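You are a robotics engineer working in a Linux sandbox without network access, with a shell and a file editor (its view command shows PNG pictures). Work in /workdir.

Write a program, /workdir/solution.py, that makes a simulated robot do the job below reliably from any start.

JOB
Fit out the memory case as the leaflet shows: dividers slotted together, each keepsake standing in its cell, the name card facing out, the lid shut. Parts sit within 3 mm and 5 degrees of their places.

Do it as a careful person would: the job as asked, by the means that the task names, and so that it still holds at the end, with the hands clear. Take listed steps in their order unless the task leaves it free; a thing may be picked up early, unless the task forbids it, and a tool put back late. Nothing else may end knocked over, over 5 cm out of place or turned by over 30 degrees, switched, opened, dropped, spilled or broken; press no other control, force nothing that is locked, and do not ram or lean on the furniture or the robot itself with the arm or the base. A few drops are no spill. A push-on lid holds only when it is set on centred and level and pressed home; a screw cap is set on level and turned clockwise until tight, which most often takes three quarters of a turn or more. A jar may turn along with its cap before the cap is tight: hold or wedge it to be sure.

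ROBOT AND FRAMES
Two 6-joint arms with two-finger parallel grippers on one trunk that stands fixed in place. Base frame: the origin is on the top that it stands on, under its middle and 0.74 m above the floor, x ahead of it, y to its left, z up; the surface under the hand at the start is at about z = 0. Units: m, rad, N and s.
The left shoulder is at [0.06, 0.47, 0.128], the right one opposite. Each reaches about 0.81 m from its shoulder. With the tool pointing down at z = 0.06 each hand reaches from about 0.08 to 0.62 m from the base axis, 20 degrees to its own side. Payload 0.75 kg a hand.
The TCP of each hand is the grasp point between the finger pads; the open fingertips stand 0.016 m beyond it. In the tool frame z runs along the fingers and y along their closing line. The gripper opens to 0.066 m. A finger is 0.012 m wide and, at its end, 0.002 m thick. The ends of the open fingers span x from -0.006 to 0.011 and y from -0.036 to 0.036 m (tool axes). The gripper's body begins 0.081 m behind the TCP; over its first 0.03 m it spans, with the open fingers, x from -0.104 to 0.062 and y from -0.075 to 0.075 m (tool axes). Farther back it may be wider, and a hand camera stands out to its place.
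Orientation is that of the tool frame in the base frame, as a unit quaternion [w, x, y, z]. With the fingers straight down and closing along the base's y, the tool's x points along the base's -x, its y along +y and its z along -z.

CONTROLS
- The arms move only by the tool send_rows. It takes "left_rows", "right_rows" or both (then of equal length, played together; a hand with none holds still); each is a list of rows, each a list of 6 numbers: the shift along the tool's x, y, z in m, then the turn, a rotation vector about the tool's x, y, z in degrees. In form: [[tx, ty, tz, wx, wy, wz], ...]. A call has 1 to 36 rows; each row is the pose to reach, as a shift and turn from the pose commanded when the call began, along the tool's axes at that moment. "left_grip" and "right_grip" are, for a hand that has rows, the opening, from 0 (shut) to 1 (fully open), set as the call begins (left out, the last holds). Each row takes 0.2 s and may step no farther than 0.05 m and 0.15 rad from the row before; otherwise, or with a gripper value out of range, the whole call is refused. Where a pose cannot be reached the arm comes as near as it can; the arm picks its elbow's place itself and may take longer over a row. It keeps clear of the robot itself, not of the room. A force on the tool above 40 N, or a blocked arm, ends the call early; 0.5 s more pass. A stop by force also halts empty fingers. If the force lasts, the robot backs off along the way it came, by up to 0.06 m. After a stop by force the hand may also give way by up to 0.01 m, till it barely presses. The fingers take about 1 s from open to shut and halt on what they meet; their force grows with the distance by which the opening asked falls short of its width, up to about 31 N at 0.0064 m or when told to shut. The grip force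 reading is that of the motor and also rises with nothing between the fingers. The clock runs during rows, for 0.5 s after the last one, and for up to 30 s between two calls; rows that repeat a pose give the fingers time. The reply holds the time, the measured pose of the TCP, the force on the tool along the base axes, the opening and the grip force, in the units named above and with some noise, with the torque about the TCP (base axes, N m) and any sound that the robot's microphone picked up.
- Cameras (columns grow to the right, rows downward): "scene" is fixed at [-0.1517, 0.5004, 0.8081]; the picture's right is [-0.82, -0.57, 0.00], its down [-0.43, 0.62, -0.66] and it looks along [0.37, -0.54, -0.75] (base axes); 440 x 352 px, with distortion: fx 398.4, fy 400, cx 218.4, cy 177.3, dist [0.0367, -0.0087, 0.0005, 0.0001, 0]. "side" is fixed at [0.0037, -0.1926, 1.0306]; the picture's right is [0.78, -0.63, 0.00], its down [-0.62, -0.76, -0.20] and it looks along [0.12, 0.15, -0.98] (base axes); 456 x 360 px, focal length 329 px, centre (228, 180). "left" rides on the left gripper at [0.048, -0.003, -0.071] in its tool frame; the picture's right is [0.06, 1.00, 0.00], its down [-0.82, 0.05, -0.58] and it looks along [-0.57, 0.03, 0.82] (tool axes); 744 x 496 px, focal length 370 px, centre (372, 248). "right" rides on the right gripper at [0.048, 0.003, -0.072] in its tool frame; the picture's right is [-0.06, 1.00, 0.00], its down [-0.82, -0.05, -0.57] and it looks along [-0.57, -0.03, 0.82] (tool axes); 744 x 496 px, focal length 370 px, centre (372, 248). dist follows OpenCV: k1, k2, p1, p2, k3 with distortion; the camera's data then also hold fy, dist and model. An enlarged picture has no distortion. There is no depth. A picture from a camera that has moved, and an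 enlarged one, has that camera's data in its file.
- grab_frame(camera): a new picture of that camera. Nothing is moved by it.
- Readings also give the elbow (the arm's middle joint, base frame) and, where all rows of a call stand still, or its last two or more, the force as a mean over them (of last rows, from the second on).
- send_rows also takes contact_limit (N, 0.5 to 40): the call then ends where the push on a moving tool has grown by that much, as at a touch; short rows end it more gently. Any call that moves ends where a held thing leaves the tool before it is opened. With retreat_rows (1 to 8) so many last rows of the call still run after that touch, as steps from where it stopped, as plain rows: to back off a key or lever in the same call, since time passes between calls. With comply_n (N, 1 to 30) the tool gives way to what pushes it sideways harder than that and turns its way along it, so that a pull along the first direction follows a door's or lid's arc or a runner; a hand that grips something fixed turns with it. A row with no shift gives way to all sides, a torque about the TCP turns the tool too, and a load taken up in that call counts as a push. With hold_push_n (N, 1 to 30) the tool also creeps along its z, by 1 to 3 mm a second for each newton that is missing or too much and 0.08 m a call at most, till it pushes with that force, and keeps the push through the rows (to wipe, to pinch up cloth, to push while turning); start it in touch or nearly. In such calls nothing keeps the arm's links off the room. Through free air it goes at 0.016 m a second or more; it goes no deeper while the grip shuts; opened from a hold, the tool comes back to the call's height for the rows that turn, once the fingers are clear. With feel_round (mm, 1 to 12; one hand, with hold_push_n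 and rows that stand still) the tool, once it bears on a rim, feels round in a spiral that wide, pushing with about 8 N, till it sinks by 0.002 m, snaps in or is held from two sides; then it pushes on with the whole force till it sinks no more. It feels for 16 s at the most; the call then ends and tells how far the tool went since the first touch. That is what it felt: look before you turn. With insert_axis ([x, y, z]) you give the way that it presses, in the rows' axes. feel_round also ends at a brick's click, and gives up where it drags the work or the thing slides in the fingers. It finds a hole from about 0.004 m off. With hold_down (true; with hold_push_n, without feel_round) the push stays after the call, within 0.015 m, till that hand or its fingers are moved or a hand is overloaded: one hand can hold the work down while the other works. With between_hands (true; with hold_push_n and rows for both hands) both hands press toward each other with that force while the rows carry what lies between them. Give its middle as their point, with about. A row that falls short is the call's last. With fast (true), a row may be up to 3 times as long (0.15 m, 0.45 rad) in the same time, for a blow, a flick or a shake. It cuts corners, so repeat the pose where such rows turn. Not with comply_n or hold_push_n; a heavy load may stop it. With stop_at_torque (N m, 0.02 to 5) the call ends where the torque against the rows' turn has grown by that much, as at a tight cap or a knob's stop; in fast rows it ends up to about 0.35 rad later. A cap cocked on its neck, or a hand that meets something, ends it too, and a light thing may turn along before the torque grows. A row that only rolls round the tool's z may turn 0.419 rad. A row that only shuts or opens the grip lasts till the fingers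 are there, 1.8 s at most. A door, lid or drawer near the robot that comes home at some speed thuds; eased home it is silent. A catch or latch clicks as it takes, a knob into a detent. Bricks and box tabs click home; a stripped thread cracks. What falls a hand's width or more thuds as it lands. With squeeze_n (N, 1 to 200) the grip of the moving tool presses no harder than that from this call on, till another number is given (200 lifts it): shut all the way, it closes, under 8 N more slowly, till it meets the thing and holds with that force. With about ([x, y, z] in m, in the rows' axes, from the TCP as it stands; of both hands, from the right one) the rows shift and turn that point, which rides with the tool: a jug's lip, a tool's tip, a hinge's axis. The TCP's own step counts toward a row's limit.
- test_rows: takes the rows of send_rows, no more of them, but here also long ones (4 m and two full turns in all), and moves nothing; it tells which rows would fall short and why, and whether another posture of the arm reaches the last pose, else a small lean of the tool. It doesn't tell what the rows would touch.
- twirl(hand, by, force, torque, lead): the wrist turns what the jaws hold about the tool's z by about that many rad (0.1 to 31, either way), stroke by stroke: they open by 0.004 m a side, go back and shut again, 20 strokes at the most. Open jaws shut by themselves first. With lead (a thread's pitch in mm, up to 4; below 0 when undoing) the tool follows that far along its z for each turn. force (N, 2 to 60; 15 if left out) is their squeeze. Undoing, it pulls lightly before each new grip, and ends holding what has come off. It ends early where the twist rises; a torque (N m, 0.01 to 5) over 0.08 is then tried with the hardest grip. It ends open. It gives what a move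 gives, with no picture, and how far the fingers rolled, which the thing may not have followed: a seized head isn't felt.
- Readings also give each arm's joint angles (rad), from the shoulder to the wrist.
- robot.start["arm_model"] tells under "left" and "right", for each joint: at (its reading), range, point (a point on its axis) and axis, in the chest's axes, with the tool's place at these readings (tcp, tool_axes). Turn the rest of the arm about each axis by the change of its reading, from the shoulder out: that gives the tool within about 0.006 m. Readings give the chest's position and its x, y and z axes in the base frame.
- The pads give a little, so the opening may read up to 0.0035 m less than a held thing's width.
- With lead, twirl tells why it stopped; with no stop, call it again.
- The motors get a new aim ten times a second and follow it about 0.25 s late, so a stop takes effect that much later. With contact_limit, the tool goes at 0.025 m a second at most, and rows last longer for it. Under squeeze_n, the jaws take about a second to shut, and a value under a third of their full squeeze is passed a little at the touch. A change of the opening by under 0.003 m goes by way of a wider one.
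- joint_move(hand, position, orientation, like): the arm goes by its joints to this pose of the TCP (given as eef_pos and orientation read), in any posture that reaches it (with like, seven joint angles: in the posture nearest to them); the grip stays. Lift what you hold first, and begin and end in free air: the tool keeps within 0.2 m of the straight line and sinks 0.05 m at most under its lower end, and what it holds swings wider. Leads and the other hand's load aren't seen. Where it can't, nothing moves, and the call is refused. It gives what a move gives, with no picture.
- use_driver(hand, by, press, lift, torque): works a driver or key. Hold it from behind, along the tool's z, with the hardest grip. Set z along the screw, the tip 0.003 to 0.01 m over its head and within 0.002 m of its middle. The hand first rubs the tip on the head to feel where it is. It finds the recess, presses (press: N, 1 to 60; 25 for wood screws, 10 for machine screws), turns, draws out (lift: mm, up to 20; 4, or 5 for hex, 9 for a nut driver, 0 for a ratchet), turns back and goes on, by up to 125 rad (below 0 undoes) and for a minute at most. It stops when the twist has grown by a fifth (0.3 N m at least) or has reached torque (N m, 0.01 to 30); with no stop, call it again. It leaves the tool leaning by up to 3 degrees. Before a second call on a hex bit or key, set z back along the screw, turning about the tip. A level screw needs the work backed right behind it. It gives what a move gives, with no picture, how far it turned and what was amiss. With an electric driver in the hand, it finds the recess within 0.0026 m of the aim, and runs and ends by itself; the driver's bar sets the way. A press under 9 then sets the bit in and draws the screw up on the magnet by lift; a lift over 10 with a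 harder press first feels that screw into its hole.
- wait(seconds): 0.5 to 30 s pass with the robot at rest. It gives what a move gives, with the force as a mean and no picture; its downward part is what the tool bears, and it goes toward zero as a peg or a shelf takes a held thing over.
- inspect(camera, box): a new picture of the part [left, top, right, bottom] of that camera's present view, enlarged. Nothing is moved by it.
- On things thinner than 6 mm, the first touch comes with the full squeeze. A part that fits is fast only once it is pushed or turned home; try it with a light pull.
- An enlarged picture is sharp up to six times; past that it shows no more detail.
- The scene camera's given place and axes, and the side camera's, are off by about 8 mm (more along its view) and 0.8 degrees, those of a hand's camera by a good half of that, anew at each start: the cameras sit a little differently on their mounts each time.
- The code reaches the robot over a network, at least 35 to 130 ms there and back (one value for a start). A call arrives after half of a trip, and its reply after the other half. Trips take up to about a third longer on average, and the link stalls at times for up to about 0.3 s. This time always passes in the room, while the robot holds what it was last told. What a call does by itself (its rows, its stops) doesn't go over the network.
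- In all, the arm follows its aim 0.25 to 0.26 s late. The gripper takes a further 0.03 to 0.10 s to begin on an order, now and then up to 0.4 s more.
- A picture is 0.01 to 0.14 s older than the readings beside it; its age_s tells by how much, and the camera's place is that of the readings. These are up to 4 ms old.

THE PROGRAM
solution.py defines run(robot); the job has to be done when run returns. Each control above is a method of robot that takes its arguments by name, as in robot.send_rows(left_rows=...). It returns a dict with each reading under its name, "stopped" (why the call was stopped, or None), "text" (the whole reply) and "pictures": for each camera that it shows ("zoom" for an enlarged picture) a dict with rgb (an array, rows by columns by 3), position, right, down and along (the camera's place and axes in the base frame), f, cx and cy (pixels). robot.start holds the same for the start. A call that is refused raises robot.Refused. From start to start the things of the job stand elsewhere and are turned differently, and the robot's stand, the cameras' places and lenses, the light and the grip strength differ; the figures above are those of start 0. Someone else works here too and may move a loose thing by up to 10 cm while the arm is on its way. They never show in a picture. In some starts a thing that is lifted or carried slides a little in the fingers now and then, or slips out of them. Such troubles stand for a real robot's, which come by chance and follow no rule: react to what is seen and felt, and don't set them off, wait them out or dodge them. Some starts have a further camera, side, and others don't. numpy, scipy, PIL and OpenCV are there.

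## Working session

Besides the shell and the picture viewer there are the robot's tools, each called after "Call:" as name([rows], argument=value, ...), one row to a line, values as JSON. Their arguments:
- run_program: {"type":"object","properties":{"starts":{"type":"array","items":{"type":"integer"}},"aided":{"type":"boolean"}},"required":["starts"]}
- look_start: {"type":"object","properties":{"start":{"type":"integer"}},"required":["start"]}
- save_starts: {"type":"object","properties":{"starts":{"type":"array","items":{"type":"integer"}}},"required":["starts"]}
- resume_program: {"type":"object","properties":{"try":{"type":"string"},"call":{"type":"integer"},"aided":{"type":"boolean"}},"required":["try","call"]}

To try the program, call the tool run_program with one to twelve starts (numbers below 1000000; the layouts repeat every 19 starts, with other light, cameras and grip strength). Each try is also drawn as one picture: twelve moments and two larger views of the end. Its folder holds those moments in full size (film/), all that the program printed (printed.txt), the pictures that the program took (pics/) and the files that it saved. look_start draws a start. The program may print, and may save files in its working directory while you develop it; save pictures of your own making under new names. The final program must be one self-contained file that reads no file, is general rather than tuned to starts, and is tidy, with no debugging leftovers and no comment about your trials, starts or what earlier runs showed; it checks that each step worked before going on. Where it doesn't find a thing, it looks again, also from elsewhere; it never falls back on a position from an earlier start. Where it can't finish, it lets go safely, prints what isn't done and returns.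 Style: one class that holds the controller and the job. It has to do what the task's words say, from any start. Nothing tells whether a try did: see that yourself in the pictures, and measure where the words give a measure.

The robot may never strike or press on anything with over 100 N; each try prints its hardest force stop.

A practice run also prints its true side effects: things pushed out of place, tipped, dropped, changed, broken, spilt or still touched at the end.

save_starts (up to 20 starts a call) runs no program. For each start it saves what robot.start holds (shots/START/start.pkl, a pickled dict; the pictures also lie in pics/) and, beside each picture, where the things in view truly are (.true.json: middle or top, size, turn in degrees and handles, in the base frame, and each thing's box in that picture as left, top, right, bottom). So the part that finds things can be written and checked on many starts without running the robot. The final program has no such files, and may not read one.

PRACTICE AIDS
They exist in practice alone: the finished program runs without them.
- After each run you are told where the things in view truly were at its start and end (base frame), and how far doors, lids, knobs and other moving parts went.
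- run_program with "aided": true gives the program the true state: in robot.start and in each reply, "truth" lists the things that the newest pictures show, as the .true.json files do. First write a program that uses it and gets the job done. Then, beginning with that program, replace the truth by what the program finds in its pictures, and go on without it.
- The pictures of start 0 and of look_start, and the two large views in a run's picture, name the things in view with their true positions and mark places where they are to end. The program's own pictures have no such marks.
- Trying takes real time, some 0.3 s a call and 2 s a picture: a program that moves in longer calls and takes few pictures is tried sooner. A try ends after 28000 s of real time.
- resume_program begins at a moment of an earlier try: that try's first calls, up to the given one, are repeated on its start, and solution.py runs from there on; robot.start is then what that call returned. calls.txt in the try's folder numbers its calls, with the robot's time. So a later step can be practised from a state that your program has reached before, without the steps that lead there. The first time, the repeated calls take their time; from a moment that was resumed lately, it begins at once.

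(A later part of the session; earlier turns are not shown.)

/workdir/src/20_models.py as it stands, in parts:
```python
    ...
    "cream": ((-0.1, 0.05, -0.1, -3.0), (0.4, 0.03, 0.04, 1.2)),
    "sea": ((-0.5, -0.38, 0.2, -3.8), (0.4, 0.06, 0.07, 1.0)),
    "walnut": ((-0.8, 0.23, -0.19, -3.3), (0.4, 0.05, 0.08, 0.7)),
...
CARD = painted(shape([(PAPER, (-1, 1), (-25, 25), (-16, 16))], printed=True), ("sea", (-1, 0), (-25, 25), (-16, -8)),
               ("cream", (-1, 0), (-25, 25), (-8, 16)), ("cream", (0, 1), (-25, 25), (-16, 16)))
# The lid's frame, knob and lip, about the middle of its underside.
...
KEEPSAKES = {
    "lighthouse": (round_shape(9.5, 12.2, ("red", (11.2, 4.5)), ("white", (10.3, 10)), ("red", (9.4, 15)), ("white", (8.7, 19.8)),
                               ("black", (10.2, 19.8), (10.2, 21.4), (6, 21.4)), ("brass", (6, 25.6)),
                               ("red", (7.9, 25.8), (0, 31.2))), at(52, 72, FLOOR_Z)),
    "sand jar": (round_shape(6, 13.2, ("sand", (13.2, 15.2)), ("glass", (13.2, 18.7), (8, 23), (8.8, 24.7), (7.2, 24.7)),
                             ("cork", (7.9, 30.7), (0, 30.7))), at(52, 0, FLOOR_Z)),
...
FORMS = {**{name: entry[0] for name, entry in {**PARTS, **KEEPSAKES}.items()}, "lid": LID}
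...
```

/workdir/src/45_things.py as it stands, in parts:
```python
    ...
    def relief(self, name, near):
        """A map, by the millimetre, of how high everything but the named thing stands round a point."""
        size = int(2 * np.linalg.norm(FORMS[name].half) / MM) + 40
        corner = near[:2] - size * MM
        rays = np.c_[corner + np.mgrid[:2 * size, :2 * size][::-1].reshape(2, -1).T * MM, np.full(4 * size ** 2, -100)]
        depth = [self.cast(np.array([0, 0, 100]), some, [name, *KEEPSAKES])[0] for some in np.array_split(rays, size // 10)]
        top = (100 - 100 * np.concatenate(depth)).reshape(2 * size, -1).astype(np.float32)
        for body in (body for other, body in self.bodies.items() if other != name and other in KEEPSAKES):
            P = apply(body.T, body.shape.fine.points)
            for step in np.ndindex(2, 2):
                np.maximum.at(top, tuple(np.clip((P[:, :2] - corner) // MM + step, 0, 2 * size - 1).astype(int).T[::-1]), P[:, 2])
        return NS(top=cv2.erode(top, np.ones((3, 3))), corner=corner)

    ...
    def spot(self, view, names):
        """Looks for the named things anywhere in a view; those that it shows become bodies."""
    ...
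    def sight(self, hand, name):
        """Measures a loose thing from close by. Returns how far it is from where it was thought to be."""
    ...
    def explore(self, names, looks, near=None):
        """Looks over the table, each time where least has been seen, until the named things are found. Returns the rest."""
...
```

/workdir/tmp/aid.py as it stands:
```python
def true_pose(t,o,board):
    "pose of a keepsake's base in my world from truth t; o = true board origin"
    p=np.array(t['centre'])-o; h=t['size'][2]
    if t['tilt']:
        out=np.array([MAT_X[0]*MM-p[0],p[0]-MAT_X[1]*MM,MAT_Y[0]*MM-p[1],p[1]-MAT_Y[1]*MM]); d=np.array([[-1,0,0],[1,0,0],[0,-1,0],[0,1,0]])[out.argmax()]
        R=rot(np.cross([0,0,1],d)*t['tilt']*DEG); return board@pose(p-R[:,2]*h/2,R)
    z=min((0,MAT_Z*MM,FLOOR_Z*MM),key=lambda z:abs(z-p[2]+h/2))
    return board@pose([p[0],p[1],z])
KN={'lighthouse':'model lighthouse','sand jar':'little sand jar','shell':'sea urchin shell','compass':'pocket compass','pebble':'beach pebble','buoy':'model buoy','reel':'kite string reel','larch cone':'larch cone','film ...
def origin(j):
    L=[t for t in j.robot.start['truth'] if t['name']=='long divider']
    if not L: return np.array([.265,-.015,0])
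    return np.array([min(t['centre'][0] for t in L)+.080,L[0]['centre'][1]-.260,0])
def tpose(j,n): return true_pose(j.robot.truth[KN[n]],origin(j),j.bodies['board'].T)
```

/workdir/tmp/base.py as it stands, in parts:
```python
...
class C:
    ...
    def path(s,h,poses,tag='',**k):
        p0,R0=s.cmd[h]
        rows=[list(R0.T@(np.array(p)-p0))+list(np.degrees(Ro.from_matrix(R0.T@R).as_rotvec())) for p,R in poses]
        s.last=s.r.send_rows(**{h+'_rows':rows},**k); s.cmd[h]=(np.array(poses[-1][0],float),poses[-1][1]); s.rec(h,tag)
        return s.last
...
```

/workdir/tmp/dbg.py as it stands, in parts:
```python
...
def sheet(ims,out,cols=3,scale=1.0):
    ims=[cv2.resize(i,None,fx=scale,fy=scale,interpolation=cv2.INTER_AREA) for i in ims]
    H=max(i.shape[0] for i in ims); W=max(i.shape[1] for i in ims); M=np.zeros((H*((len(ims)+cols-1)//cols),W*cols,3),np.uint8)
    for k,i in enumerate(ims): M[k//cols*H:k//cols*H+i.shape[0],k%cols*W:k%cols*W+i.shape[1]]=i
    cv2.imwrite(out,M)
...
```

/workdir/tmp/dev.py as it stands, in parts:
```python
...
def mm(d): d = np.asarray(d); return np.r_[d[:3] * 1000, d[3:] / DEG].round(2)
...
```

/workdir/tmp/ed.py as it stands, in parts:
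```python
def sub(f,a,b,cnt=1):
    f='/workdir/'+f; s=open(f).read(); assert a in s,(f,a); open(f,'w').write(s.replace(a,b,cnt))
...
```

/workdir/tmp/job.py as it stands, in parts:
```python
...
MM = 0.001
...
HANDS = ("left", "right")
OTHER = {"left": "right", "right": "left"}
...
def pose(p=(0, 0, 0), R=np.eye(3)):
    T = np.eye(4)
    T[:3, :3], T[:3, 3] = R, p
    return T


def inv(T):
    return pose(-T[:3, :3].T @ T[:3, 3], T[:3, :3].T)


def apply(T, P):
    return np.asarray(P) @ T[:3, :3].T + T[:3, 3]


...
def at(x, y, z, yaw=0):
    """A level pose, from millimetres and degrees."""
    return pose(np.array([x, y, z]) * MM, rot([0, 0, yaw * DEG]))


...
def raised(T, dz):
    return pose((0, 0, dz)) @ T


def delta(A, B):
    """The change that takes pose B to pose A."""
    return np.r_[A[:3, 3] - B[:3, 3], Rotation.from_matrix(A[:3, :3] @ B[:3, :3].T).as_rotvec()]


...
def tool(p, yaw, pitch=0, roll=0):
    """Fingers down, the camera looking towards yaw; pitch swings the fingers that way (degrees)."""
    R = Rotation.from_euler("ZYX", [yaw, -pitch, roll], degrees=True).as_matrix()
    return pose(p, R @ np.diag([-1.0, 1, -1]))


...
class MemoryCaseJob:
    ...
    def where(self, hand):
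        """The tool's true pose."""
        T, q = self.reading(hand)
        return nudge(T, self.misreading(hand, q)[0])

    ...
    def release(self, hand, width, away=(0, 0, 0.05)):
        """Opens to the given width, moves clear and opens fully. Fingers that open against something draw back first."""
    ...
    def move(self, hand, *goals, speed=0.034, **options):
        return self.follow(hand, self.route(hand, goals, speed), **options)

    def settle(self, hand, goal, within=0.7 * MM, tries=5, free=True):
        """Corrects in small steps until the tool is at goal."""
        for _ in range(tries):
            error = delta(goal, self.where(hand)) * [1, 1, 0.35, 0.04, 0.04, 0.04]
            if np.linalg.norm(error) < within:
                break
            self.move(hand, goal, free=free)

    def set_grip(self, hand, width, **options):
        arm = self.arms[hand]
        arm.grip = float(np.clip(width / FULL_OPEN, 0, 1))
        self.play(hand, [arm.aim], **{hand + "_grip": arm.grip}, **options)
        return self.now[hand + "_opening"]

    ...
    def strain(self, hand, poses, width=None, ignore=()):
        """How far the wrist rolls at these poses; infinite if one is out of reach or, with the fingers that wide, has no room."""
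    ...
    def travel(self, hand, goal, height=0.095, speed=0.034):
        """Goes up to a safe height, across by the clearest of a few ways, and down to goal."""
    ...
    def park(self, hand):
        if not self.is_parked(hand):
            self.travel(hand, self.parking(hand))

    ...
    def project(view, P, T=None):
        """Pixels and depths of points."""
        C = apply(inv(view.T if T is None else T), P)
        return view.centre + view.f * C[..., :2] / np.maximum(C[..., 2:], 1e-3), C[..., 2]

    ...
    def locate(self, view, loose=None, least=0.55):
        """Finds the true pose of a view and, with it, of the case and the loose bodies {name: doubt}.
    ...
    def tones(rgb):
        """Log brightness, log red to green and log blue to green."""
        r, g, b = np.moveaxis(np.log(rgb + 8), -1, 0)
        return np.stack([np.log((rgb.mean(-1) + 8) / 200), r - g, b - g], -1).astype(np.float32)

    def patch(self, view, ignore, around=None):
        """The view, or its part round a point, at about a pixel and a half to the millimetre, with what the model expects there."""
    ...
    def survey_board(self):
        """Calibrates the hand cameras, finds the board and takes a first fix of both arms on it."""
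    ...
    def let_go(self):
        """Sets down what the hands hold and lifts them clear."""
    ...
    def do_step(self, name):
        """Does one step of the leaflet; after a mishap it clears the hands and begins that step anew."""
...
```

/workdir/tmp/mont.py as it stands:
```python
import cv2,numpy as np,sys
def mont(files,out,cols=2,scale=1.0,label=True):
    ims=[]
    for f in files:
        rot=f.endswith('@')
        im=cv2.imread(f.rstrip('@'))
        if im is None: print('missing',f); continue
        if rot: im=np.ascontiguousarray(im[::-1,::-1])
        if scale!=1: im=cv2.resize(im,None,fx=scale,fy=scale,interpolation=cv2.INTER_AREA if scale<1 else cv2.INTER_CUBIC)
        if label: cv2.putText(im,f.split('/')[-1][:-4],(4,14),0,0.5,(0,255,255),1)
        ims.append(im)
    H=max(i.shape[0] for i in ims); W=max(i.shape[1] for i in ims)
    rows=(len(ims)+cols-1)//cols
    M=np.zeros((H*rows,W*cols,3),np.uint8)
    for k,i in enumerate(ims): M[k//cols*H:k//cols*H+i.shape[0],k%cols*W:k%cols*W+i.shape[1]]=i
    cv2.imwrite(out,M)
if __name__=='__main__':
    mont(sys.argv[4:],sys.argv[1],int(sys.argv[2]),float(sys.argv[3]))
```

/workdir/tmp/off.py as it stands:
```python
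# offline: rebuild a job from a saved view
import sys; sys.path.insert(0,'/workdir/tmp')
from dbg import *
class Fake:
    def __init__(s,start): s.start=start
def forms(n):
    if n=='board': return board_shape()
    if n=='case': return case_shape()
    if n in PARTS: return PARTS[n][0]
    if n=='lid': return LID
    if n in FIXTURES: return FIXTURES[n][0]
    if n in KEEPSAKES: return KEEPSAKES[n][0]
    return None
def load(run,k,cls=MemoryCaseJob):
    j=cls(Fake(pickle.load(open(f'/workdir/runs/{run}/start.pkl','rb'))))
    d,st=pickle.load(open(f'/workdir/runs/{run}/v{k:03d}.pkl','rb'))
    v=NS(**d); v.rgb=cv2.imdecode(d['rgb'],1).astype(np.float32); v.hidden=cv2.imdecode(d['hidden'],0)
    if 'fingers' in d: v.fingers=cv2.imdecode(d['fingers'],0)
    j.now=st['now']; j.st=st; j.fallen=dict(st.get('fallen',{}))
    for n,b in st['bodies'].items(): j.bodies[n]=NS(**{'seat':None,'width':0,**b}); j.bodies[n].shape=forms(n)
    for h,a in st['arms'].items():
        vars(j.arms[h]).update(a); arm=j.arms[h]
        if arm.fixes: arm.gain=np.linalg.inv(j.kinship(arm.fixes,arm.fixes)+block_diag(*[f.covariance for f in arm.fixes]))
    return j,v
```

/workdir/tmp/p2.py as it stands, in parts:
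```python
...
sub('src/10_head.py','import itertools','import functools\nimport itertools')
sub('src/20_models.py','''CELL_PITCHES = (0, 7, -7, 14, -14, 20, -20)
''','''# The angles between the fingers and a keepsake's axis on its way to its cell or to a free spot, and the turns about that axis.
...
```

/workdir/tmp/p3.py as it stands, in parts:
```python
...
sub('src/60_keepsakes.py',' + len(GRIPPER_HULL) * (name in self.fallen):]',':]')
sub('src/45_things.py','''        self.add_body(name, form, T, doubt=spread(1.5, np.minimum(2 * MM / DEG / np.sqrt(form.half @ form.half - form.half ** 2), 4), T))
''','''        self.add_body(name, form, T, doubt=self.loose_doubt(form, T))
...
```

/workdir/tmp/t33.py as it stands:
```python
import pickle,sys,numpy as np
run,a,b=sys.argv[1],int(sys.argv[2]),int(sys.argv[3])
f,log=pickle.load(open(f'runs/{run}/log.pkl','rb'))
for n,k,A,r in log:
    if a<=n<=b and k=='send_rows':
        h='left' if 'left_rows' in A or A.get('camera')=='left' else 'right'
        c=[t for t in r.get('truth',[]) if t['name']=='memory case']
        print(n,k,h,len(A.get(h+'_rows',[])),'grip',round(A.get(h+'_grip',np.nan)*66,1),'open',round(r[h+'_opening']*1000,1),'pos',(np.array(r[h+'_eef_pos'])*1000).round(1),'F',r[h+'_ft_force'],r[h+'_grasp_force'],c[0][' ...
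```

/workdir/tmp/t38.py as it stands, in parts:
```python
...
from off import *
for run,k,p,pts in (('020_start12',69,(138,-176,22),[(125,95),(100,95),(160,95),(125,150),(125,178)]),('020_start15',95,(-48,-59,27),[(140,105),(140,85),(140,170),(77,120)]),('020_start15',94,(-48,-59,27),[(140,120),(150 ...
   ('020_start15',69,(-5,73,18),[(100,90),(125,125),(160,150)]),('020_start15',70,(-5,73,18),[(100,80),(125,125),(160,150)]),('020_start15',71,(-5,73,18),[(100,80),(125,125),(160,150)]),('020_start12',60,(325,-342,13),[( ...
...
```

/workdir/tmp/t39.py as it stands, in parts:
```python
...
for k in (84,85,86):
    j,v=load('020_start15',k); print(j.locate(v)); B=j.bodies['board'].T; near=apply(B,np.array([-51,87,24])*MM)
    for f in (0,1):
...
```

```bash
cd /workdir && sed -n '1p;/^near long/,/^lighthouse/p' runs/024_start4000/printed.txt | cut -c1-190;  sed -n '/^lighthouse/,/^name card/p' runs/024_start4000/printed.txt | grep -A1 ' put ' | grep sight | cut -c1-100
```

```text
drops {'near long divider': 0.33, 'right short divider': 0.55, 'name card': 0.21}
near long divider call 52 t 97.0
   sight v24 moved 0.3 off 266.6  
   sight v25 moved 0.5 off 266.2  
   grasp left 3.2 of 4.0 32.8 [ 0.56 -0.01  0.29 -0.21 -0.02 -0.32] pitch 0 call 63
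   DROP near long divider from [-72. 220.  78.] call 65
Mishap: the near long divider slipped out of the fingers.
   spot v28 left  [('near long divider', True, 'me [-56. 221.  16.] tilt 76 | true [-55. 221.  16.] tilt 76 yaw -90.0')] 5s
   plan 3s left pinch lean 14
   sight v29 moved 0.6 off 223.7 me [-56. 221.  16.] tilt 76 | true [-55. 221.  16.] tilt 76 yaw -90.0 
   sight v30 moved 0.6 off 223.8 me [-56. 221.  17.] tilt 76 | true [-55. 221.  16.] tilt 76 yaw -90.0 
   grasp left 28.8 of 30.0 33.3 [ 0.85 -0.11 -2.58 -0.01 -0.16  0.36] pitch 90 call 78
   grasp right 3.2 of 4.0 33.1 [0.03 0.68 0.14 0.07 0.1  0.02] pitch 0 call 94
      change [ 0.1  0.5  1.7 -0.5 -0.1  0.1]       [[-0.1, -1.2, 52.1], [0.3, -1.2, 49.6]] [105. 112.] c 102 v 35
      change [ 0.2  0.  -0.   0.2 -0.1  0.2]       [[-0.3, 0.6, 31.7], [-0.0, 0.6, 32.5]] [163. 170.] c 109 v 37
      change [-0.1 -0.2 -0.  -0.1 -0.   0. ]       [[0.4, -0.0, 20.3], [0.1, -0.0, 19.7]] [151. 154.] c 113 v 39
      change [ 0.2  0.2 -0.2  0.  -0.1 -0.1]       [[0.8, 0.8, -0.3], [0.7, 0.8, -0.0]] [ 95. 101.] c 116 v 41
       [[-0.1, 0.9, -0.3], [-0.0, 0.9, -0.2]] [125. 127.] c 120 v 42
left short divider call 120 t 194.0
   sight v43 moved 0.1 off 267.1  
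   sight v44 moved 0.1 off 267.1  
   grasp right 3.2 of 4.0 32.8 [ 0.17 -0.04 -0.1   0.22  0.   -0.04] pitch 0 call 128
      change [-0.  -1.4 -0.4 -0.1 -0.  -0.6]       [[2.6, 0.7, 43.4], [2.7, 0.7, 43.1]] [119. 131.] c 133 v 46
      change [-0.   0.4 -0.   0.   0.   0. ]       [[-0.5, 0.5, 31.7], [-0.8, 0.5, 32.1]] [117. 126.] c 139 v 48
      change [-0.   0.2 -2.3  0.4  0.   0.1]       [[-1.1, 0.9, 5.9], [-0.6, 0.9, 6.9]] [89. 89.] c 143 v 50
      change [ 0.1 -0.1  0.1 -0.2  0.   0.1]       [[-0.5, -0.5, -0.8], [-0.2, -0.5, -0.4]] [49. 49.] c 146 v 52
       [[-0.4, 0.6, -0.4], [-0.6, 0.6, 0.0]] [86. 86.] c 150 v 53
right short divider call 150 t 235.6
   sight v54 moved 0.1 off 209.1  
   sight v55 moved 0.0 off 209.1  
   grasp right 3.2 of 4.0 33.2 [ 0.29 -0.05  0.28  0.14 -0.08  0.09] pitch 0 call 158
   DROP right short divider from [ -40. -136.   82.] call 160
Mishap: the right short divider slipped out of the fingers.
   spot v58 right  [('right short divider', True, 'me [ -37. -176.   21.] tilt 82 | true [ -37. -175.   20.] tilt 90 yaw -147.0')] 3s
   plan 2s right pinch lean 8
   sight v59 moved 2.3 off 143.6 me [ -37. -175.   20.] tilt 87 | true [ -37. -175.   20.] tilt 90 yaw -147.0 
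   sight v60 moved 0.7 off 143.8 me [ -37. -176.   20.] tilt 89 | true [ -37. -175.   20.] tilt 90 yaw -147.0 
   grasp right 29.0 of 30.0 33.2 [-0.73  0.13  0.21  0.34 -0.15  0.07] pitch 90 call 174
   grasp left 3.2 of 4.0 32.9 [-0.28  0.15 -0.29  0.01  0.06  0.14] pitch 0 call 187
      change [0.2 4.  0.5 0.4 0.1 0.3]       [[0.5, 4.3, 49.2], [-0.7, 4.3, 50.4]] [118. 123.] c 195 v 65
      change [-0.1  0.4  0.7 -0.2 -0.  -0. ]       [[0.1, -0.8, 33.5], [0.0, -0.8, 33.6]] [124. 127.] c 202 v 67
      change [ 0.1 -1.3 -0.8  0.5 -0.  -0.1]       [[-0.8, -0.5, 8.0], [-0.7, -0.5, 9.4]] [79. 83.] c 208 v 69
      change [-0.1  0.3 -0.9  0.   0.  -0.1]       [[-0.5, 0.2, -1.4], [0.3, 0.2, -0.7]] [54. 54.] c 211 v 71
       [[-0.1, -0.0, -0.3], [0.2, -0.0, -0.2]] [84. 85.] c 215 v 72
lighthouse call 215 t 329.4
   sight v76 moved 2.5 off 2.4 ([0.3, 0.7, 0.0], 'tilt', 0) 
   sight v80 moved 1.4 off 1.5 ([0.5, -0.4, 0.0], 'tilt', 0) 
   sight v86 moved 0.3 off 0.3 ([-0.2, -0.3, 0.0], 'tilt', 0) 
   sight v90 moved 0.8 off 108.9 ([-0.4, 0.4, 0.0], 'tilt', 0) 
   sight v93 moved 0.9 off 0.6 ([-0.1, 0.2, 0.0], 'tilt', 0) 
   sight v97 moved 1.7 off 0.9 ([0.4, 0.2, 0.0], 'tilt', 0) 
   sight v101 moved 1.8 off 1.9 ([-0.7, -0.4, 0.0], 'tilt', 0) 
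   sight v105 moved 0.8 off 0.9 ([0.2, -0.1, 0.0], 'tilt', 0) 
   sight v109 moved 2.0 off 1.6 ([0.2, -0.1, 0.0], 'tilt', 0) 
   sight v113 moved 0.7 off 0.5 ([0.1, -0.1, 0.0], 'tilt', 0) 
   sight v117 moved 2.6 off 2.6 ([-0.1, -0.4, 0.0], 'tilt', 0) 
   sight v121 moved 1.1 off 1.0 ([-0.9, -0.3, 0.0], 'tilt', 0) 
   sight v125 moved 1.3 off 1.3 ([0.3, 0.0, 0.0], 'tilt', 0) 
   sight v129 moved 2.0 off 2.2 ([-0.5, -0.4, 0.0], 'tilt', 0) 
   sight v133 moved 0.2 off 0.3 ([-0.5, -0.0, 0.0], 'tilt', 0) 
```

```bash
cd /workdir && python3 tmp/mont.py tmp/a.png 3 0.7 runs/024_start4000/v13{8,9}.jpg runs/024_start4000/v14{0,1}.jpg runs/024_start1014/v08{0,5}.jpg; python3 tmp/t33.py 024_start1014 347 356; grep -n "left the tool" -r runs/*/printed.txt | cut -c1-150
```

```text
348 send_rows left 1 grip 36.9 open 36.4 pos [264.3 -14.1  68.9] F [-0.5, -1.2, -1.1] 0.2 [0.262, -0.015, 0.028]
349 send_rows left 3 grip nan open 37.0 pos [269.3 -11.1  47.2] F [-1.3, -6.9, 12.0] 2.0 [0.262, -0.015, 0.028]
350 send_rows left 1 grip nan open 37.0 pos [269.3 -11.1  47.2] F [-0.2, -4.8, 14.3] 1.7 [0.262, -0.015, 0.028]
351 send_rows left 1 grip nan open 37.0 pos [269.4 -10.3  47.2] F [-3.0, 2.9, 12.4] 1.0 [0.262, -0.015, 0.028]
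352 send_rows left 1 grip nan open 37.0 pos [269.5 -10.7  47.2] F [-3.9, 8.5, 12.1] 1.6 [0.262, -0.015, 0.028]
353 send_rows left 1 grip 0.0 open 29.7 pos [271.9 -10.8  48.2] F [-1.1, 0.5, 14.5] 16.1 [0.262, -0.015, 0.028]
354 send_rows left 2 grip nan open 9.5 pos [265.1 -13.4  58.3] F [-0.9, -2.1, 0.7] 10.6 [0.263, -0.014, 0.028]
355 send_rows left 1 grip 17.5 open 17.9 pos [268.1 -11.9  59.8] F [-2.5, 3.4, -1.6] 0.4 [0.263, -0.014, 0.028]
356 send_rows left 5 grip nan open 17.6 pos [266.2 -10.1 102.6] F [-0.2, -0.6, -3.1] 0.1 [0.263, -0.014, 0.028]
runs/017_start8/printed.txt:73:   [call 165 ended early: stopped in row 7 (right hand): the held thing left the tool; the commanded pose is now the me
```

View /workdir/tmp/a.png

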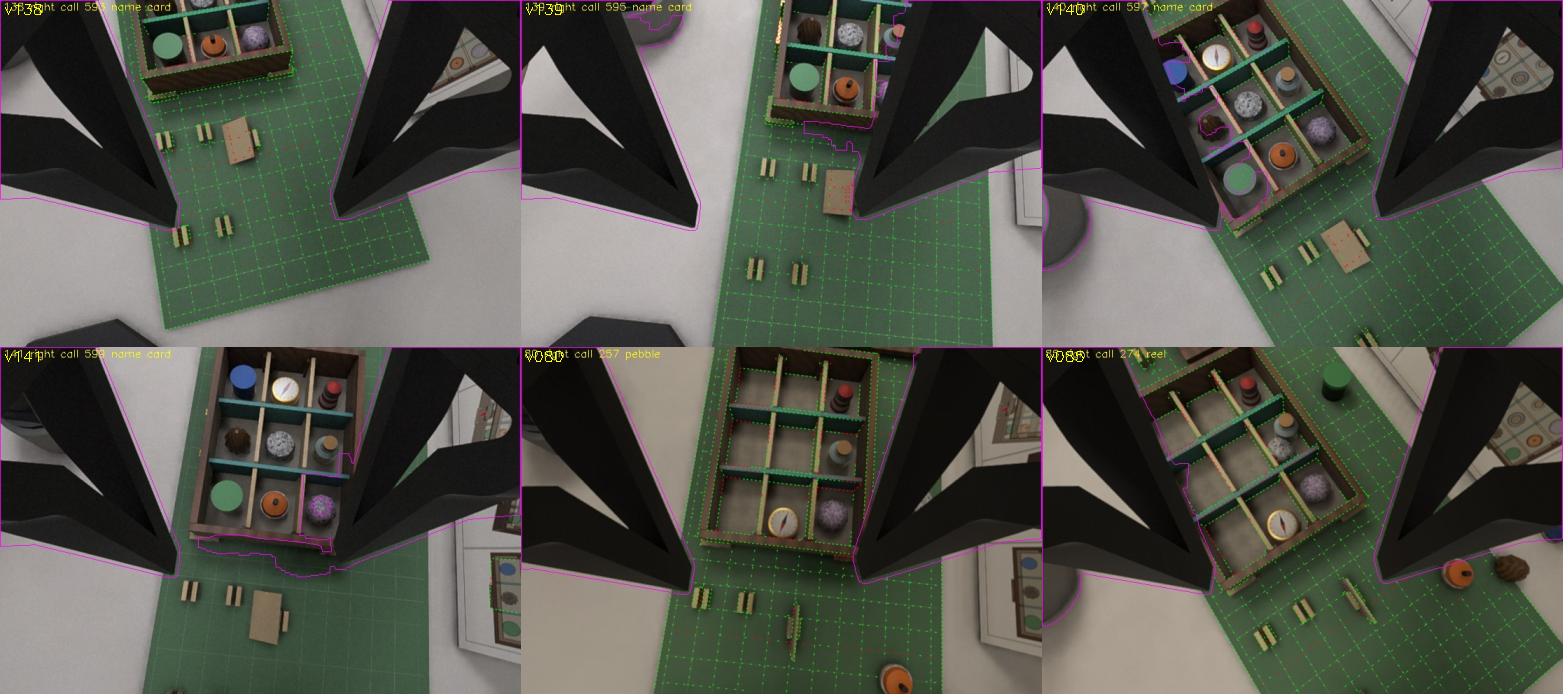

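```bash
cd /workdir && export OMP_NUM_THREADS=1 OPENBLAS_NUM_THREADS=1 && grep "DROP name card" runs/020_start1*/printed.txt; cat > tmp/t40.py <<'E'
import sys,re; sys.path.insert(0,'/workdir/tmp')
from off import *
ims=[]
for run,k,p in [('024_start4000',k,(3,-193,14)) for k in (138,140,141)]+[('020_start12',k,(21,-161,11)) for k in (74,75)]+[('020_start15',k,(-41,-45,43)) for k in (98,99)]+[('024_start4000',k,(20,-195,22)) for k in (135,136)]:
    j,v=load(run,k); j.locate(v); P=apply(j.bodies['board'].T,np.array(p)*MM); c,d=j.project(v,P); h=int(.04*v.f/d); part=j.patch(v,[],P)
    im=cv2.resize(cv2.getRectSubPix(np.clip(v.rgb[...,::-1]*1.3,0,255).astype(np.uint8),(2*h,2*h),tuple(map(float,c)))[::-1,::-1],(300,300),interpolation=cv2.INTER_CUBIC); cv2.putText(im,f'{run[-4:]} {k}',(3,12),0,.4,(0,255,255)); ims.append(im)
    u=j.project(part,P)[0].astype(int); t=part.tones[u[1]-8:u[1]+9,u[0]-8:u[0]+9].reshape(-1,4); print(run,k,np.median(t,0).round(2),t.std(0).round(2))
sheet(ims,'tmp/a.png',5)
E
python3 tmp/t40.py
```

```text
runs/020_start12/printed.txt:   DROP name card v73 located True at [  21. -161.   11.] tilt 92 yaw 178.0 went 39
runs/020_start12/printed.txt:   DROP name card v74 located True at [  21. -161.   11.] tilt 92 yaw 178.0 went 0
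runs/020_start12/printed.txt:   DROP name card v75 located True at [  21. -161.   11.] tilt 92 yaw 178.0 went 0
runs/020_start15/printed.txt:   DROP name card v98 located True at [-41. -45.  43.] tilt 94 yaw -90.0 went 19
runs/020_start15/printed.txt:   DROP name card v99 located True at [-41. -45.  43.] tilt 94 yaw -90.0 went 0
runs/020_start15/printed.txt:   DROP name card v100 located True at [-41. -45.  43.] tilt 94 yaw -90.0 went 0
024_start4000 138 [-0.07  0.14 -0.23 -4.26] [0.01 0.01 0.01 0.08]
024_start4000 140 [-0.09  0.14 -0.23 -4.24] [0.01 0.01 0.01 0.06]
024_start4000 141 [-0.24  0.15 -0.23 -4.2 ] [0.02 0.01 0.01 0.07]
020_start12 74 [ 0.08  0.05 -0.07 -1.86] [0.26 0.   0.01 0.26]
020_start12 75 [ 0.08  0.05 -0.07 -1.7 ] [0.27 0.04 0.03 0.23]
020_start15 98 [ 0.06  0.05 -0.08 -2.02] [0.19 0.   0.01 0.29]
020_start15 99 [-0.1   0.04 -0.07 -1.88] [0.25 0.01 0.01 0.24]
024_start4000 135 [-0.59  0.13 -0.17 -2.81] [0.15 0.01 0.02 0.34]
024_start4000 136 [-3.05  0.03 -0.05 -4.61] [0. 0. 0. 0.]
```

View /workdir/tmp/a.png

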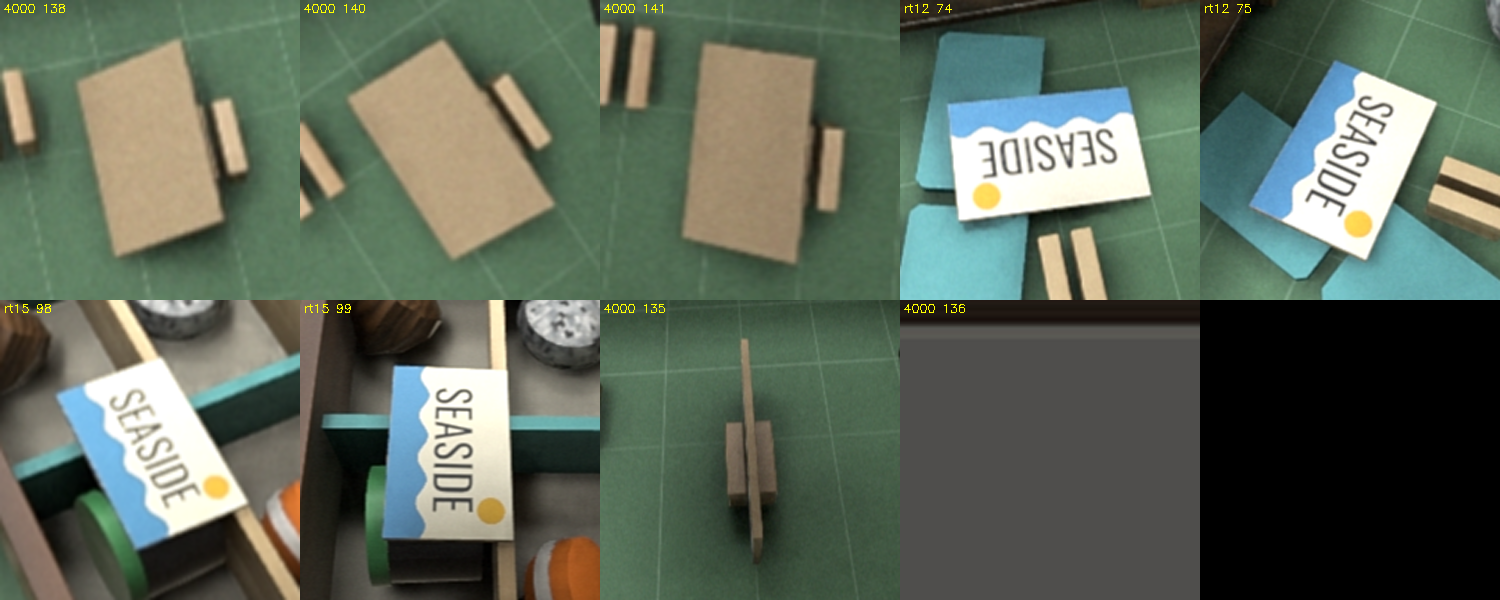

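```bash
cd /workdir && export OMP_NUM_THREADS=1 OPENBLAS_NUM_THREADS=1 && python3 - <<'E'
import sys; sys.path.insert(0,'tmp')
from ed import *
sub('src/20_models.py','''("cream", (0, 1), (-25, 25), (-16, 16)))''','''("kraft", (0, 1), (-25, 25), (-16, 16)))''')
sub('src/20_models.py','''    "sea": (''','''    "kraft": ((-0.25, 0.14, -0.22, -4.0), (0.35, 0.03, 0.04, 0.8)),
    "sea": (''')
sub('src/45_things.py','some, [name, *KEEPSAKES])','some, [name, "leaflet", *KEEPSAKES])')
E
cat > tmp/e10.py <<'E'
# friction test: drag things with the shut fingertips
def drag(j,name,shift,press):
    body,form=j.bodies[name],FORMS[name]; P=apply(body.T,form.fine.points); mid=apply(body.T,form.middle)
    top=np.r_[mid[:2],P[np.linalg.norm(P[:,:2]-mid[:2],axis=1)<.004,2].max()]
    opts=[]
    for hand,pitch,yaw in itertools.product(HANDS,(0,10,20),range(0,360,30)):
        T=tool(top,yaw,pitch)@at(-3.5,0,-16); opts.append((pitch/5+j.strain(hand,[T,pose(shift)@T,raised(T,.05)],.001,[name]),len(opts),hand,T))
    c,_,hand,T=min(opts)
    if c==np.inf: print('no way'); return
    def tr(): t=[t for t in j.robot.log[-1][3]['truth'] if t['name']==KN[name]]; return (np.array(t[0]['centre'])*1000,t[0]['tilt']) if t else (np.zeros(3),None)
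    j.park(OTHER[hand]); j.travel(hand,raised(T,.04)); m=body.T[:3,3].copy(); j.sight(hand,name); T=pose(j.bodies[name].T[:3,3]-m)@T; a=tr()
    j.set_grip(hand,0,squeeze_n=200); j.move(hand,raised(T,.004),speed=.01); j.settle(hand,raised(T,.004),tries=3)
    j.move(hand,raised(T,-press*MM),speed=.003,free=False); f1=j.now[hand+'_ft_force']; z=mm(delta(j.where(hand),T))[:3]
    j.move(hand,pose(shift)@raised(T,-press*MM),speed=.003,free=False); f2=j.now[hand+'_ft_force']; b=tr(); z2=mm(delta(j.where(hand),T))[:3]
    j.release(hand,0); c=tr()
    print('DRAG',name,hand,'asked',np.array(shift)*1000,'press',press,'hand',z,z2,'F',f1,f2,'moved',(b[0]-a[0]).round(),b[1],'after',(c[0]-a[0]).round(),c[1])
    j.bodies[name].T=pose((c[0]-a[0])*MM)@j.bodies[name].T
def main(j):
    j.survey_board(); j.explore(['lid',*KEEPSAKES],20); k=int(os.getcwd().split('start')[-1])%2
    for name in (['compass','pebble','film tub','lighthouse','buoy'],['shell','reel','sand jar','larch cone','compass'])[k]:
        try:
            j.do_step(name); j.bodies[name].seat=None
            drag(j,name,[0,.012,0],3); drag(j,name,[.006,-.012,0],6)
        except Trouble as t: print(t); j.let_go()
E
python3 build.py tmp/dev.py tmp/aid.py tmp/e7.py tmp/e10.py; cat > tmp/t41.py <<'E'
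import sys; sys.path.insert(0,'/workdir/tmp')
from t29 import *
for k in (138,139,140,141,148):
    j,v=load('024_start4000',k,J); j.locate(v); j.bodies.pop('name card',None); j.fit_note=None; j.spot(v,['name card']); B=j.bodies['board'].T
    T=j.bodies['name card'].T if 'name card' in j.bodies else None
    print(k,j.fit_note,None if T is None else ((inv(B)@T)[:3,3]*1000,np.degrees(np.arccos(T[2,2])),T[:3,0]))
E
python3 tmp/t41.py
```

```text
138 ('name card', 3735, np.float64(2.52), np.float64(1.0)) (array([   2.81 , -192.583,   14.436]), np.float64(114.49112124888957), array([-0.415,  0.02 ,  0.91 ]))
139 ('name card', 4247, np.float64(2.67), np.float64(1.0)) (array([   2.822, -192.81 ,   14.504]), np.float64(109.9775425232184), array([-0.341, -0.024,  0.94 ]))
140 ('name card', 4013, np.float64(2.54), np.float64(1.0)) (array([   2.779, -192.115,   14.692]), np.float64(113.28290507995929), array([-0.395,  0.056,  0.917]))
141 ('name card', 3944, np.float64(2.5), np.float64(1.0)) (array([   2.719, -192.239,   14.364]), np.float64(115.04506040434453), array([-0.424,  0.072,  0.903]))
148 ('name card', 3325, np.float64(2.53), np.float64(1.0)) (array([   2.152, -192.504,   13.242]), np.float64(118.02084199192903), array([-0.47 , -0.005,  0.883]))
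```

Call:
run_program(starts=[38,25], aided=true)

```text
start 38: the program ran to its end; ended at 450 s after 284 calls; force stops 0; side effects: none; picture: runs/025_start38/film.png
truly, at the start (base frame, m): long divider middle [0.185, 0.245, 0.021], turned -90.0 degrees; short divider middle [0.185, -0.245, 0.021], turned -90.0 degrees; long divider middle [0.232, 0.245, 0.021], turned -90.0 degrees; short divider middle [0.232, -0.245, 0.021], turned -90.0 degrees; model lighthouse middle [0.137, -0.149, 0.018], turned 13.0 degrees; little sand jar middle [0.265, -0.319, 0.022], turned 72.0 degrees; sea urchin shell middle [0.402, 0.091, 0.017], turned -29.0 degrees; pocket compass middle [0.384, -0.34, 0.013], turned 33.0 degrees; beach pebble middle [0.138, 0.045, 0.012], turned 6.0 degrees; model buoy middle [0.163, -0.35, 0.021], turned 86.0 degrees; kite string reel middle [0.324, -0.279, 0.019], turned 2.0 degrees; larch cone middle [0.238, -0.383, 0.022], turned -100.0 degrees; green-topped film tub middle [0.064, 0.143, 0.015], turned -105.0 degrees; glazed lid middle [0.358, 0.25, 0.021], turned -90.0 degrees; seaside name card middle [0.285, -0.21, 0.022], turned -90.0 degrees; memory case middle [0.262, -0.015, 0.028], turned -90.0 degrees
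truly, at the end (base frame, m): long divider middle [0.185, 0.245, 0.021], turned -90.0 degrees; short divider middle [0.185, -0.245, 0.021], turned -90.0 degrees; long divider middle [0.232, 0.245, 0.021], turned -90.0 degrees; short divider middle [0.232, -0.245, 0.021], turned -90.0 degrees; model lighthouse middle [0.318, 0.057, 0.027], turned -47.0 degrees; little sand jar middle [0.265, -0.319, 0.022], turned 72.0 degrees; sea urchin shell middle [0.402, 0.091, 0.017], turned -29.0 degrees; pocket compass middle [0.269, 0.055, 0.018], turned 18.0 degrees; beach pebble middle [0.268, -0.011, 0.021], turned -27.0 degrees; model buoy middle [0.263, -0.086, 0.026], turned 86.0 degrees; kite string reel middle [0.324, -0.279, 0.019], turned 2.0 degrees; larch cone middle [0.238, -0.383, 0.022], turned -100.0 degrees; green-topped film tub middle [0.218, -0.082, 0.026], turned -15.0 degrees; glazed lid middle [0.358, 0.25, 0.021], turned -90.0 degrees; seaside name card middle [0.285, -0.21, 0.022], turned -90.0 degrees; memory case middle [0.263, -0.015, 0.028], turned -90.0 degrees
3 moved 0.2 [2174.67, 2.48, 1.0] tilt 0 off 0.5 ([0.3, 0.0, 0.0], 'tilt', 0) 
DRAG film tub right asked [ 0. 12.  0.] press 3 hand [ 0.12  0.95 -0.13] [-0.8  12.41  0.06] F [1.6, 0.9, 5.9] [-1.5, -7.9, 2.0] moved [-1. 11. -1.] 0 after [-1. 11.  0.] 0
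   sight v34 moved 0.3 [2206.41, 2.51, 1.0] tilt 0 off 10.8 ([0.2, 0.3, 0.0], 'tilt', 0) 
DRAG film tub right asked [  6. -12.   0.] press 6 hand [-0.53  1.   -0.19] [ 5.97 -8.82  0.03] F [-0.5, 0.1, 11.0] [0.6, 5.8, 1.3] moved [ 5. -6.  0.] 0 after [ 5. -6.  0.] 0
lighthouse call 194 t 314.4
   sight v35 moved 0.7 [962.52, 1.78, 1.0] tilt 16 off 272.4 ([0.6, 0.5, -0.1], 'tilt', 16) 
   sight v36 moved 0.1 [910.15, 1.72, 1.0] tilt 16 off 272.3 ([0.6, 0.4, -0.1], 'tilt', 16) 
   grasp right 20.4 of 20.8 14.4 [ 0.66 -0.16  0.28  0.   -0.07  0.01] pitch 7 call 204
   put [-0.1 -0.6 -0.6] tilt 0 20.4 [2.2, 4.3, 5.0] call 213
   sight v38 moved 0.7 [1020.9, 1.9, 1.0] tilt 0 off 0.7 ([0.2, 0.6, 0.0], 'tilt', 0) 
   sight v39 moved 0.4 [904.09, 1.71, 1.0] tilt 0 off 0.7 ([0.1, 0.2, 0.0], 'tilt', 0) 
DRAG lighthouse left asked [ 0. 12.  0.] press 3 hand [-0.7  -0.75 -0.35] [0.07 9.92 2.13] F [-0.3, 0.0, 7.6] [4.6, -8.8, 3.1] moved [1. 4. 2.] 14 after [0. 0. 0.] 0
   sight v40 moved 0.4 [899.68, 1.7, 1.0] tilt 0 off 0.7 ([0.1, -0.2, 0.0], 'tilt', 0) 
DRAG lighthouse left asked [  6. -12.   0.] press 6 hand [ 0.82 -0.97  0.01] [  9.82 -15.59   2.55] F [-0.6, -0.3, 10.4] [-5.0, 7.8, 4.8] moved [ 5. -9.  3.] 30 after [0. 1. 0.] 0
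buoy call 242 t 388.9
   sight v41 moved 0.3 [1811.26, 2.66, 1.0] tilt 0 off 283.1 ([-0.1, -0.1, 0.0], 'tilt', 0) 
   sight v42 moved 0.1 [1777.54, 2.67, 1.0] tilt 0 off 283.1 ([-0.1, -0.0, 0.0], 'tilt', 0) 
   grasp right 29.6 of 31.0 13.3 [-0.04  0.5  -0.24  0.05 -0.1   0.26] pitch 14 call 252
   put [-0.3  0.2 -0.1] tilt 0 29.6 [1.0, 1.4, 4.6] call 259
   sight v44 moved 1.0 [1695.23, 2.49, 1.0] tilt 0 off 0.7 ([0.2, -0.0, 0.0], 'tilt', 0) 
   sight v45 moved 0.2 [1588.64, 2.31, 1.0] tilt 0 off 0.8 ([0.4, -0.0, 0.0], 'tilt', 0) 
DRAG buoy right asked [ 0. 12.  0.] press 3 hand [ 0.69  0.73 -0.36] [ 2.4  12.64  2.23] F [1.0, 2.7, 12.1] [-2.0, -6.4, 2.7] moved [1. 7. 2.] 23 after [0. 0. 0.] 0
   sight v46 moved 0.5 [1587.46, 2.31, 1.0] tilt 0 off 0.8 ([0.5, 0.5, 0.0], 'tilt', 0) 
DRAG buoy right asked [  6. -12.   0.] press 6 hand [-0.04  0.86  0.15] [ 8.89 -9.19  1.35] F [-0.9, -1.5, 12.9] [3.7, 6.2, 5.0] moved [ 5. -5.  2.] 24 after [-2.  1.  0.] 0
calls 284 views 46 robot time 449.6 real 583

start 25: the program ran to its end; ended at 537 s after 317 calls; force stops 0; side effects: none; picture: runs/025_start25/film.png
truly, at the start (base frame, m): long divider middle [0.185, 0.245, 0.021], turned -90.0 degrees; short divider middle [0.185, -0.245, 0.021], turned -90.0 degrees; long divider middle [0.232, 0.245, 0.021], turned -90.0 degrees; short divider middle [0.232, -0.245, 0.021], turned -90.0 degrees; model lighthouse middle [0.458, -0.087, 0.02], turned 98.0 degrees; little sand jar middle [0.104, -0.289, 0.016], turned 155.0 degrees; sea urchin shell middle [0.323, -0.198, 0.017], turned 173.0 degrees; pocket compass middle [0.457, -0.254, 0.011], turned -86.0 degrees; beach pebble middle [0.138, -0.21, 0.012], turned -131.0 degrees; model buoy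 middle [0.399, -0.353, 0.021], turned -122.0 degrees; kite string reel middle [0.226, -0.365, 0.019], turned -35.0 degrees; larch cone middle [0.505, -0.355, 0.016], turned -170.0 degrees; green-topped film tub middle [0.342, 0.176, 0.021], turned -14.0 degrees; glazed lid middle [0.42, 0.328, 0.02], turned -14.0 degrees; seaside name card middle [0.285, -0.21, 0.022], turned -90.0 degrees; memory case middle [0.262, -0.015, 0.028], turned -90.0 degrees
truly, at the end (base frame, m): long divider middle [0.185, 0.245, 0.021], turned -90.0 degrees; short divider middle [0.185, -0.245, 0.021], turned -90.0 degrees; long divider middle [0.232, 0.245, 0.021], turned -90.0 degrees; short divider middle [0.232, -0.245, 0.021], turned -90.0 degrees; model lighthouse middle [0.458, -0.087, 0.02], turned 98.0 degrees; little sand jar middle [0.32, -0.018, 0.027], turned 50.0 degrees; sea urchin shell middle [0.323, -0.086, 0.022], turned 143.0 degrees; pocket compass middle [0.271, 0.052, 0.018], turned -116.0 degrees; beach pebble middle [0.137, -0.21, 0.012], turned -132.0 degrees; model buoy middle [0.399, -0.353, 0.021], turned -122.0 degrees; kite string reel middle [0.218, 0.053, 0.024], turned -64.0 degrees; larch cone middle [0.212, -0.017, 0.027], turned 173.0 degrees; green-topped film tub middle [0.342, 0.176, 0.021], turned -14.0 degrees; glazed lid middle [0.421, 0.328, 0.02], turned -14.0 degrees; seaside name card middle [0.285, -0.21, 0.022], turned -90.0 degrees; memory case middle [0.262, -0.014, 0.028], turned -90.0 degrees
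3.4] moved [ 2. -6.  0.] 3 after [ 3. -6.  0.] 0
larch cone call 203 t 343.9
   sight v42 moved 0.1 [1218.98, 2.08, 1.0] tilt 0 off 448.0 ([0.2, 0.1, 0.0], 'tilt', 0) UNLOCATED
   sight v43 moved 0.3 [1141.38, 1.98, 1.0] tilt 0 off 448.2 ([0.2, 0.4, 0.0], 'tilt', 0) UNLOCATED
   grasp right 28.6 of 30.0 13.0 [0.39 0.19 0.91 0.14 0.   0.26] pitch 0 call 215
   put [ 1.1  0.2 -0.3] tilt 0 28.6 [0.7, 2.1, 6.3] call 227
   sight v45 moved 1.1 [1318.77, 2.25, 1.0] tilt 0 off 0.9 ([0.2, 0.1, 0.0], 'tilt', 0) 
   sight v46 moved 0.2 [1328.77, 2.24, 1.0] tilt 0 off 0.9 ([0.3, -0.0, 0.0], 'tilt', 0) 
DRAG larch cone right asked [ 0. 12.  0.] press 3 hand [ 0.89  0.78 -0.39] [-0.41 14.37  1.33] F [0.5, 1.0, 8.1] [-3.0, -7.9, 3.9] moved [-1.  7.  2.] 25 after [-2. -4.  0.] 0
   sight v47 moved 0.6 [1329.52, 2.24, 1.0] tilt 0 off 4.3 ([0.7, -0.4, 0.0], 'tilt', 0) 
DRAG larch cone right asked [  6. -12.   0.] press 6 hand [ 0.27  1.09 -0.37] [  8.55 -10.23   1.13] F [0.4, 1.8, 11.9] [3.0, 8.4, 3.9] moved [ 5. -5.  2.] 24 after [0. 1. 0.] 0
compass call 252 t 410.0
   sight v48 moved 1.3 [943.51, 1.02, 1.0] tilt 15 off 364.0 ([-0.1, -0.2, -0.1], 'tilt', 16) 
   sight v49 moved 0.2 [934.11, 1.03, 1.0] tilt 15 off 364.2 ([-0.2, -0.1, -0.1], 'tilt', 16) 
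   grasp right 33.4 of 34.6 12.3 [-0.31  0.11  0.49  0.06  0.13  0.  ] pitch 14 call 261
   put [ 0.2  0.8 -0. ] tilt 0 33.4 [-1.9, -1.8, 4.0] call 270
   sight v51 moved 1.4 [1509.33, 1.62, 1.0] tilt 0 off 1.6 ([-0.3, 0.4, 0.0], 'tilt', 0) 
   sight v52 moved 0.2 [1682.84, 1.82, 1.0] tilt 0 off 1.8 ([-0.5, 0.3, 0.0], 'tilt', 0) 
   sight v53 moved 0.0 [1677.78, 1.83, 1.0] tilt 0 off 1.8 ([-0.5, 0.3, 0.0], 'tilt', 0) 
   grasp right 33.4 of 34.6 13.2 [-0.12 -0.12  0.23 -0.06  0.13 -0.03] pitch 0 call 283
   put [-0.1 -0.  -1.1] tilt 0 33.4 [-2.8, -4.1, 4.5] call 290
   sight v55 moved 0.5 [1724.77, 1.85, 1.0] tilt 0 off 0.6 ([0.3, 0.5, 0.0], 'tilt', 0) 
   sight v56 moved 0.2 [1635.07, 1.76, 1.0] tilt 0 off 0.7 ([0.5, 0.4, 0.0], 'tilt', 0) 
DRAG compass left asked [ 0. 12.  0.] press 3 hand [ 0.08 -0.38 -1.36] [-0.46  9.68 -1.37] F [1.1, -1.6, 8.3] [3.3, -9.1, -0.2] moved [-1.  6.  0.] 0 after [-1.  7.  0.] 0
   sight v57 moved 0.6 [1551.47, 1.67, 1.0] tilt 0 off 6.6 ([-0.1, 0.4, 0.0], 'tilt', 0) 
DRAG compass left asked [  6. -12.   0.] press 6 hand [ 0.04 -1.1  -1.46] [  6.78 -13.28  -1.07] F [1.3, -0.7, 13.5] [-4.8, 9.6, 6.1] moved [  7. -12.   0.] 0 after [  7. -13.   0.] 0
calls 317 views 57 robot time 537.0 real 753
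```

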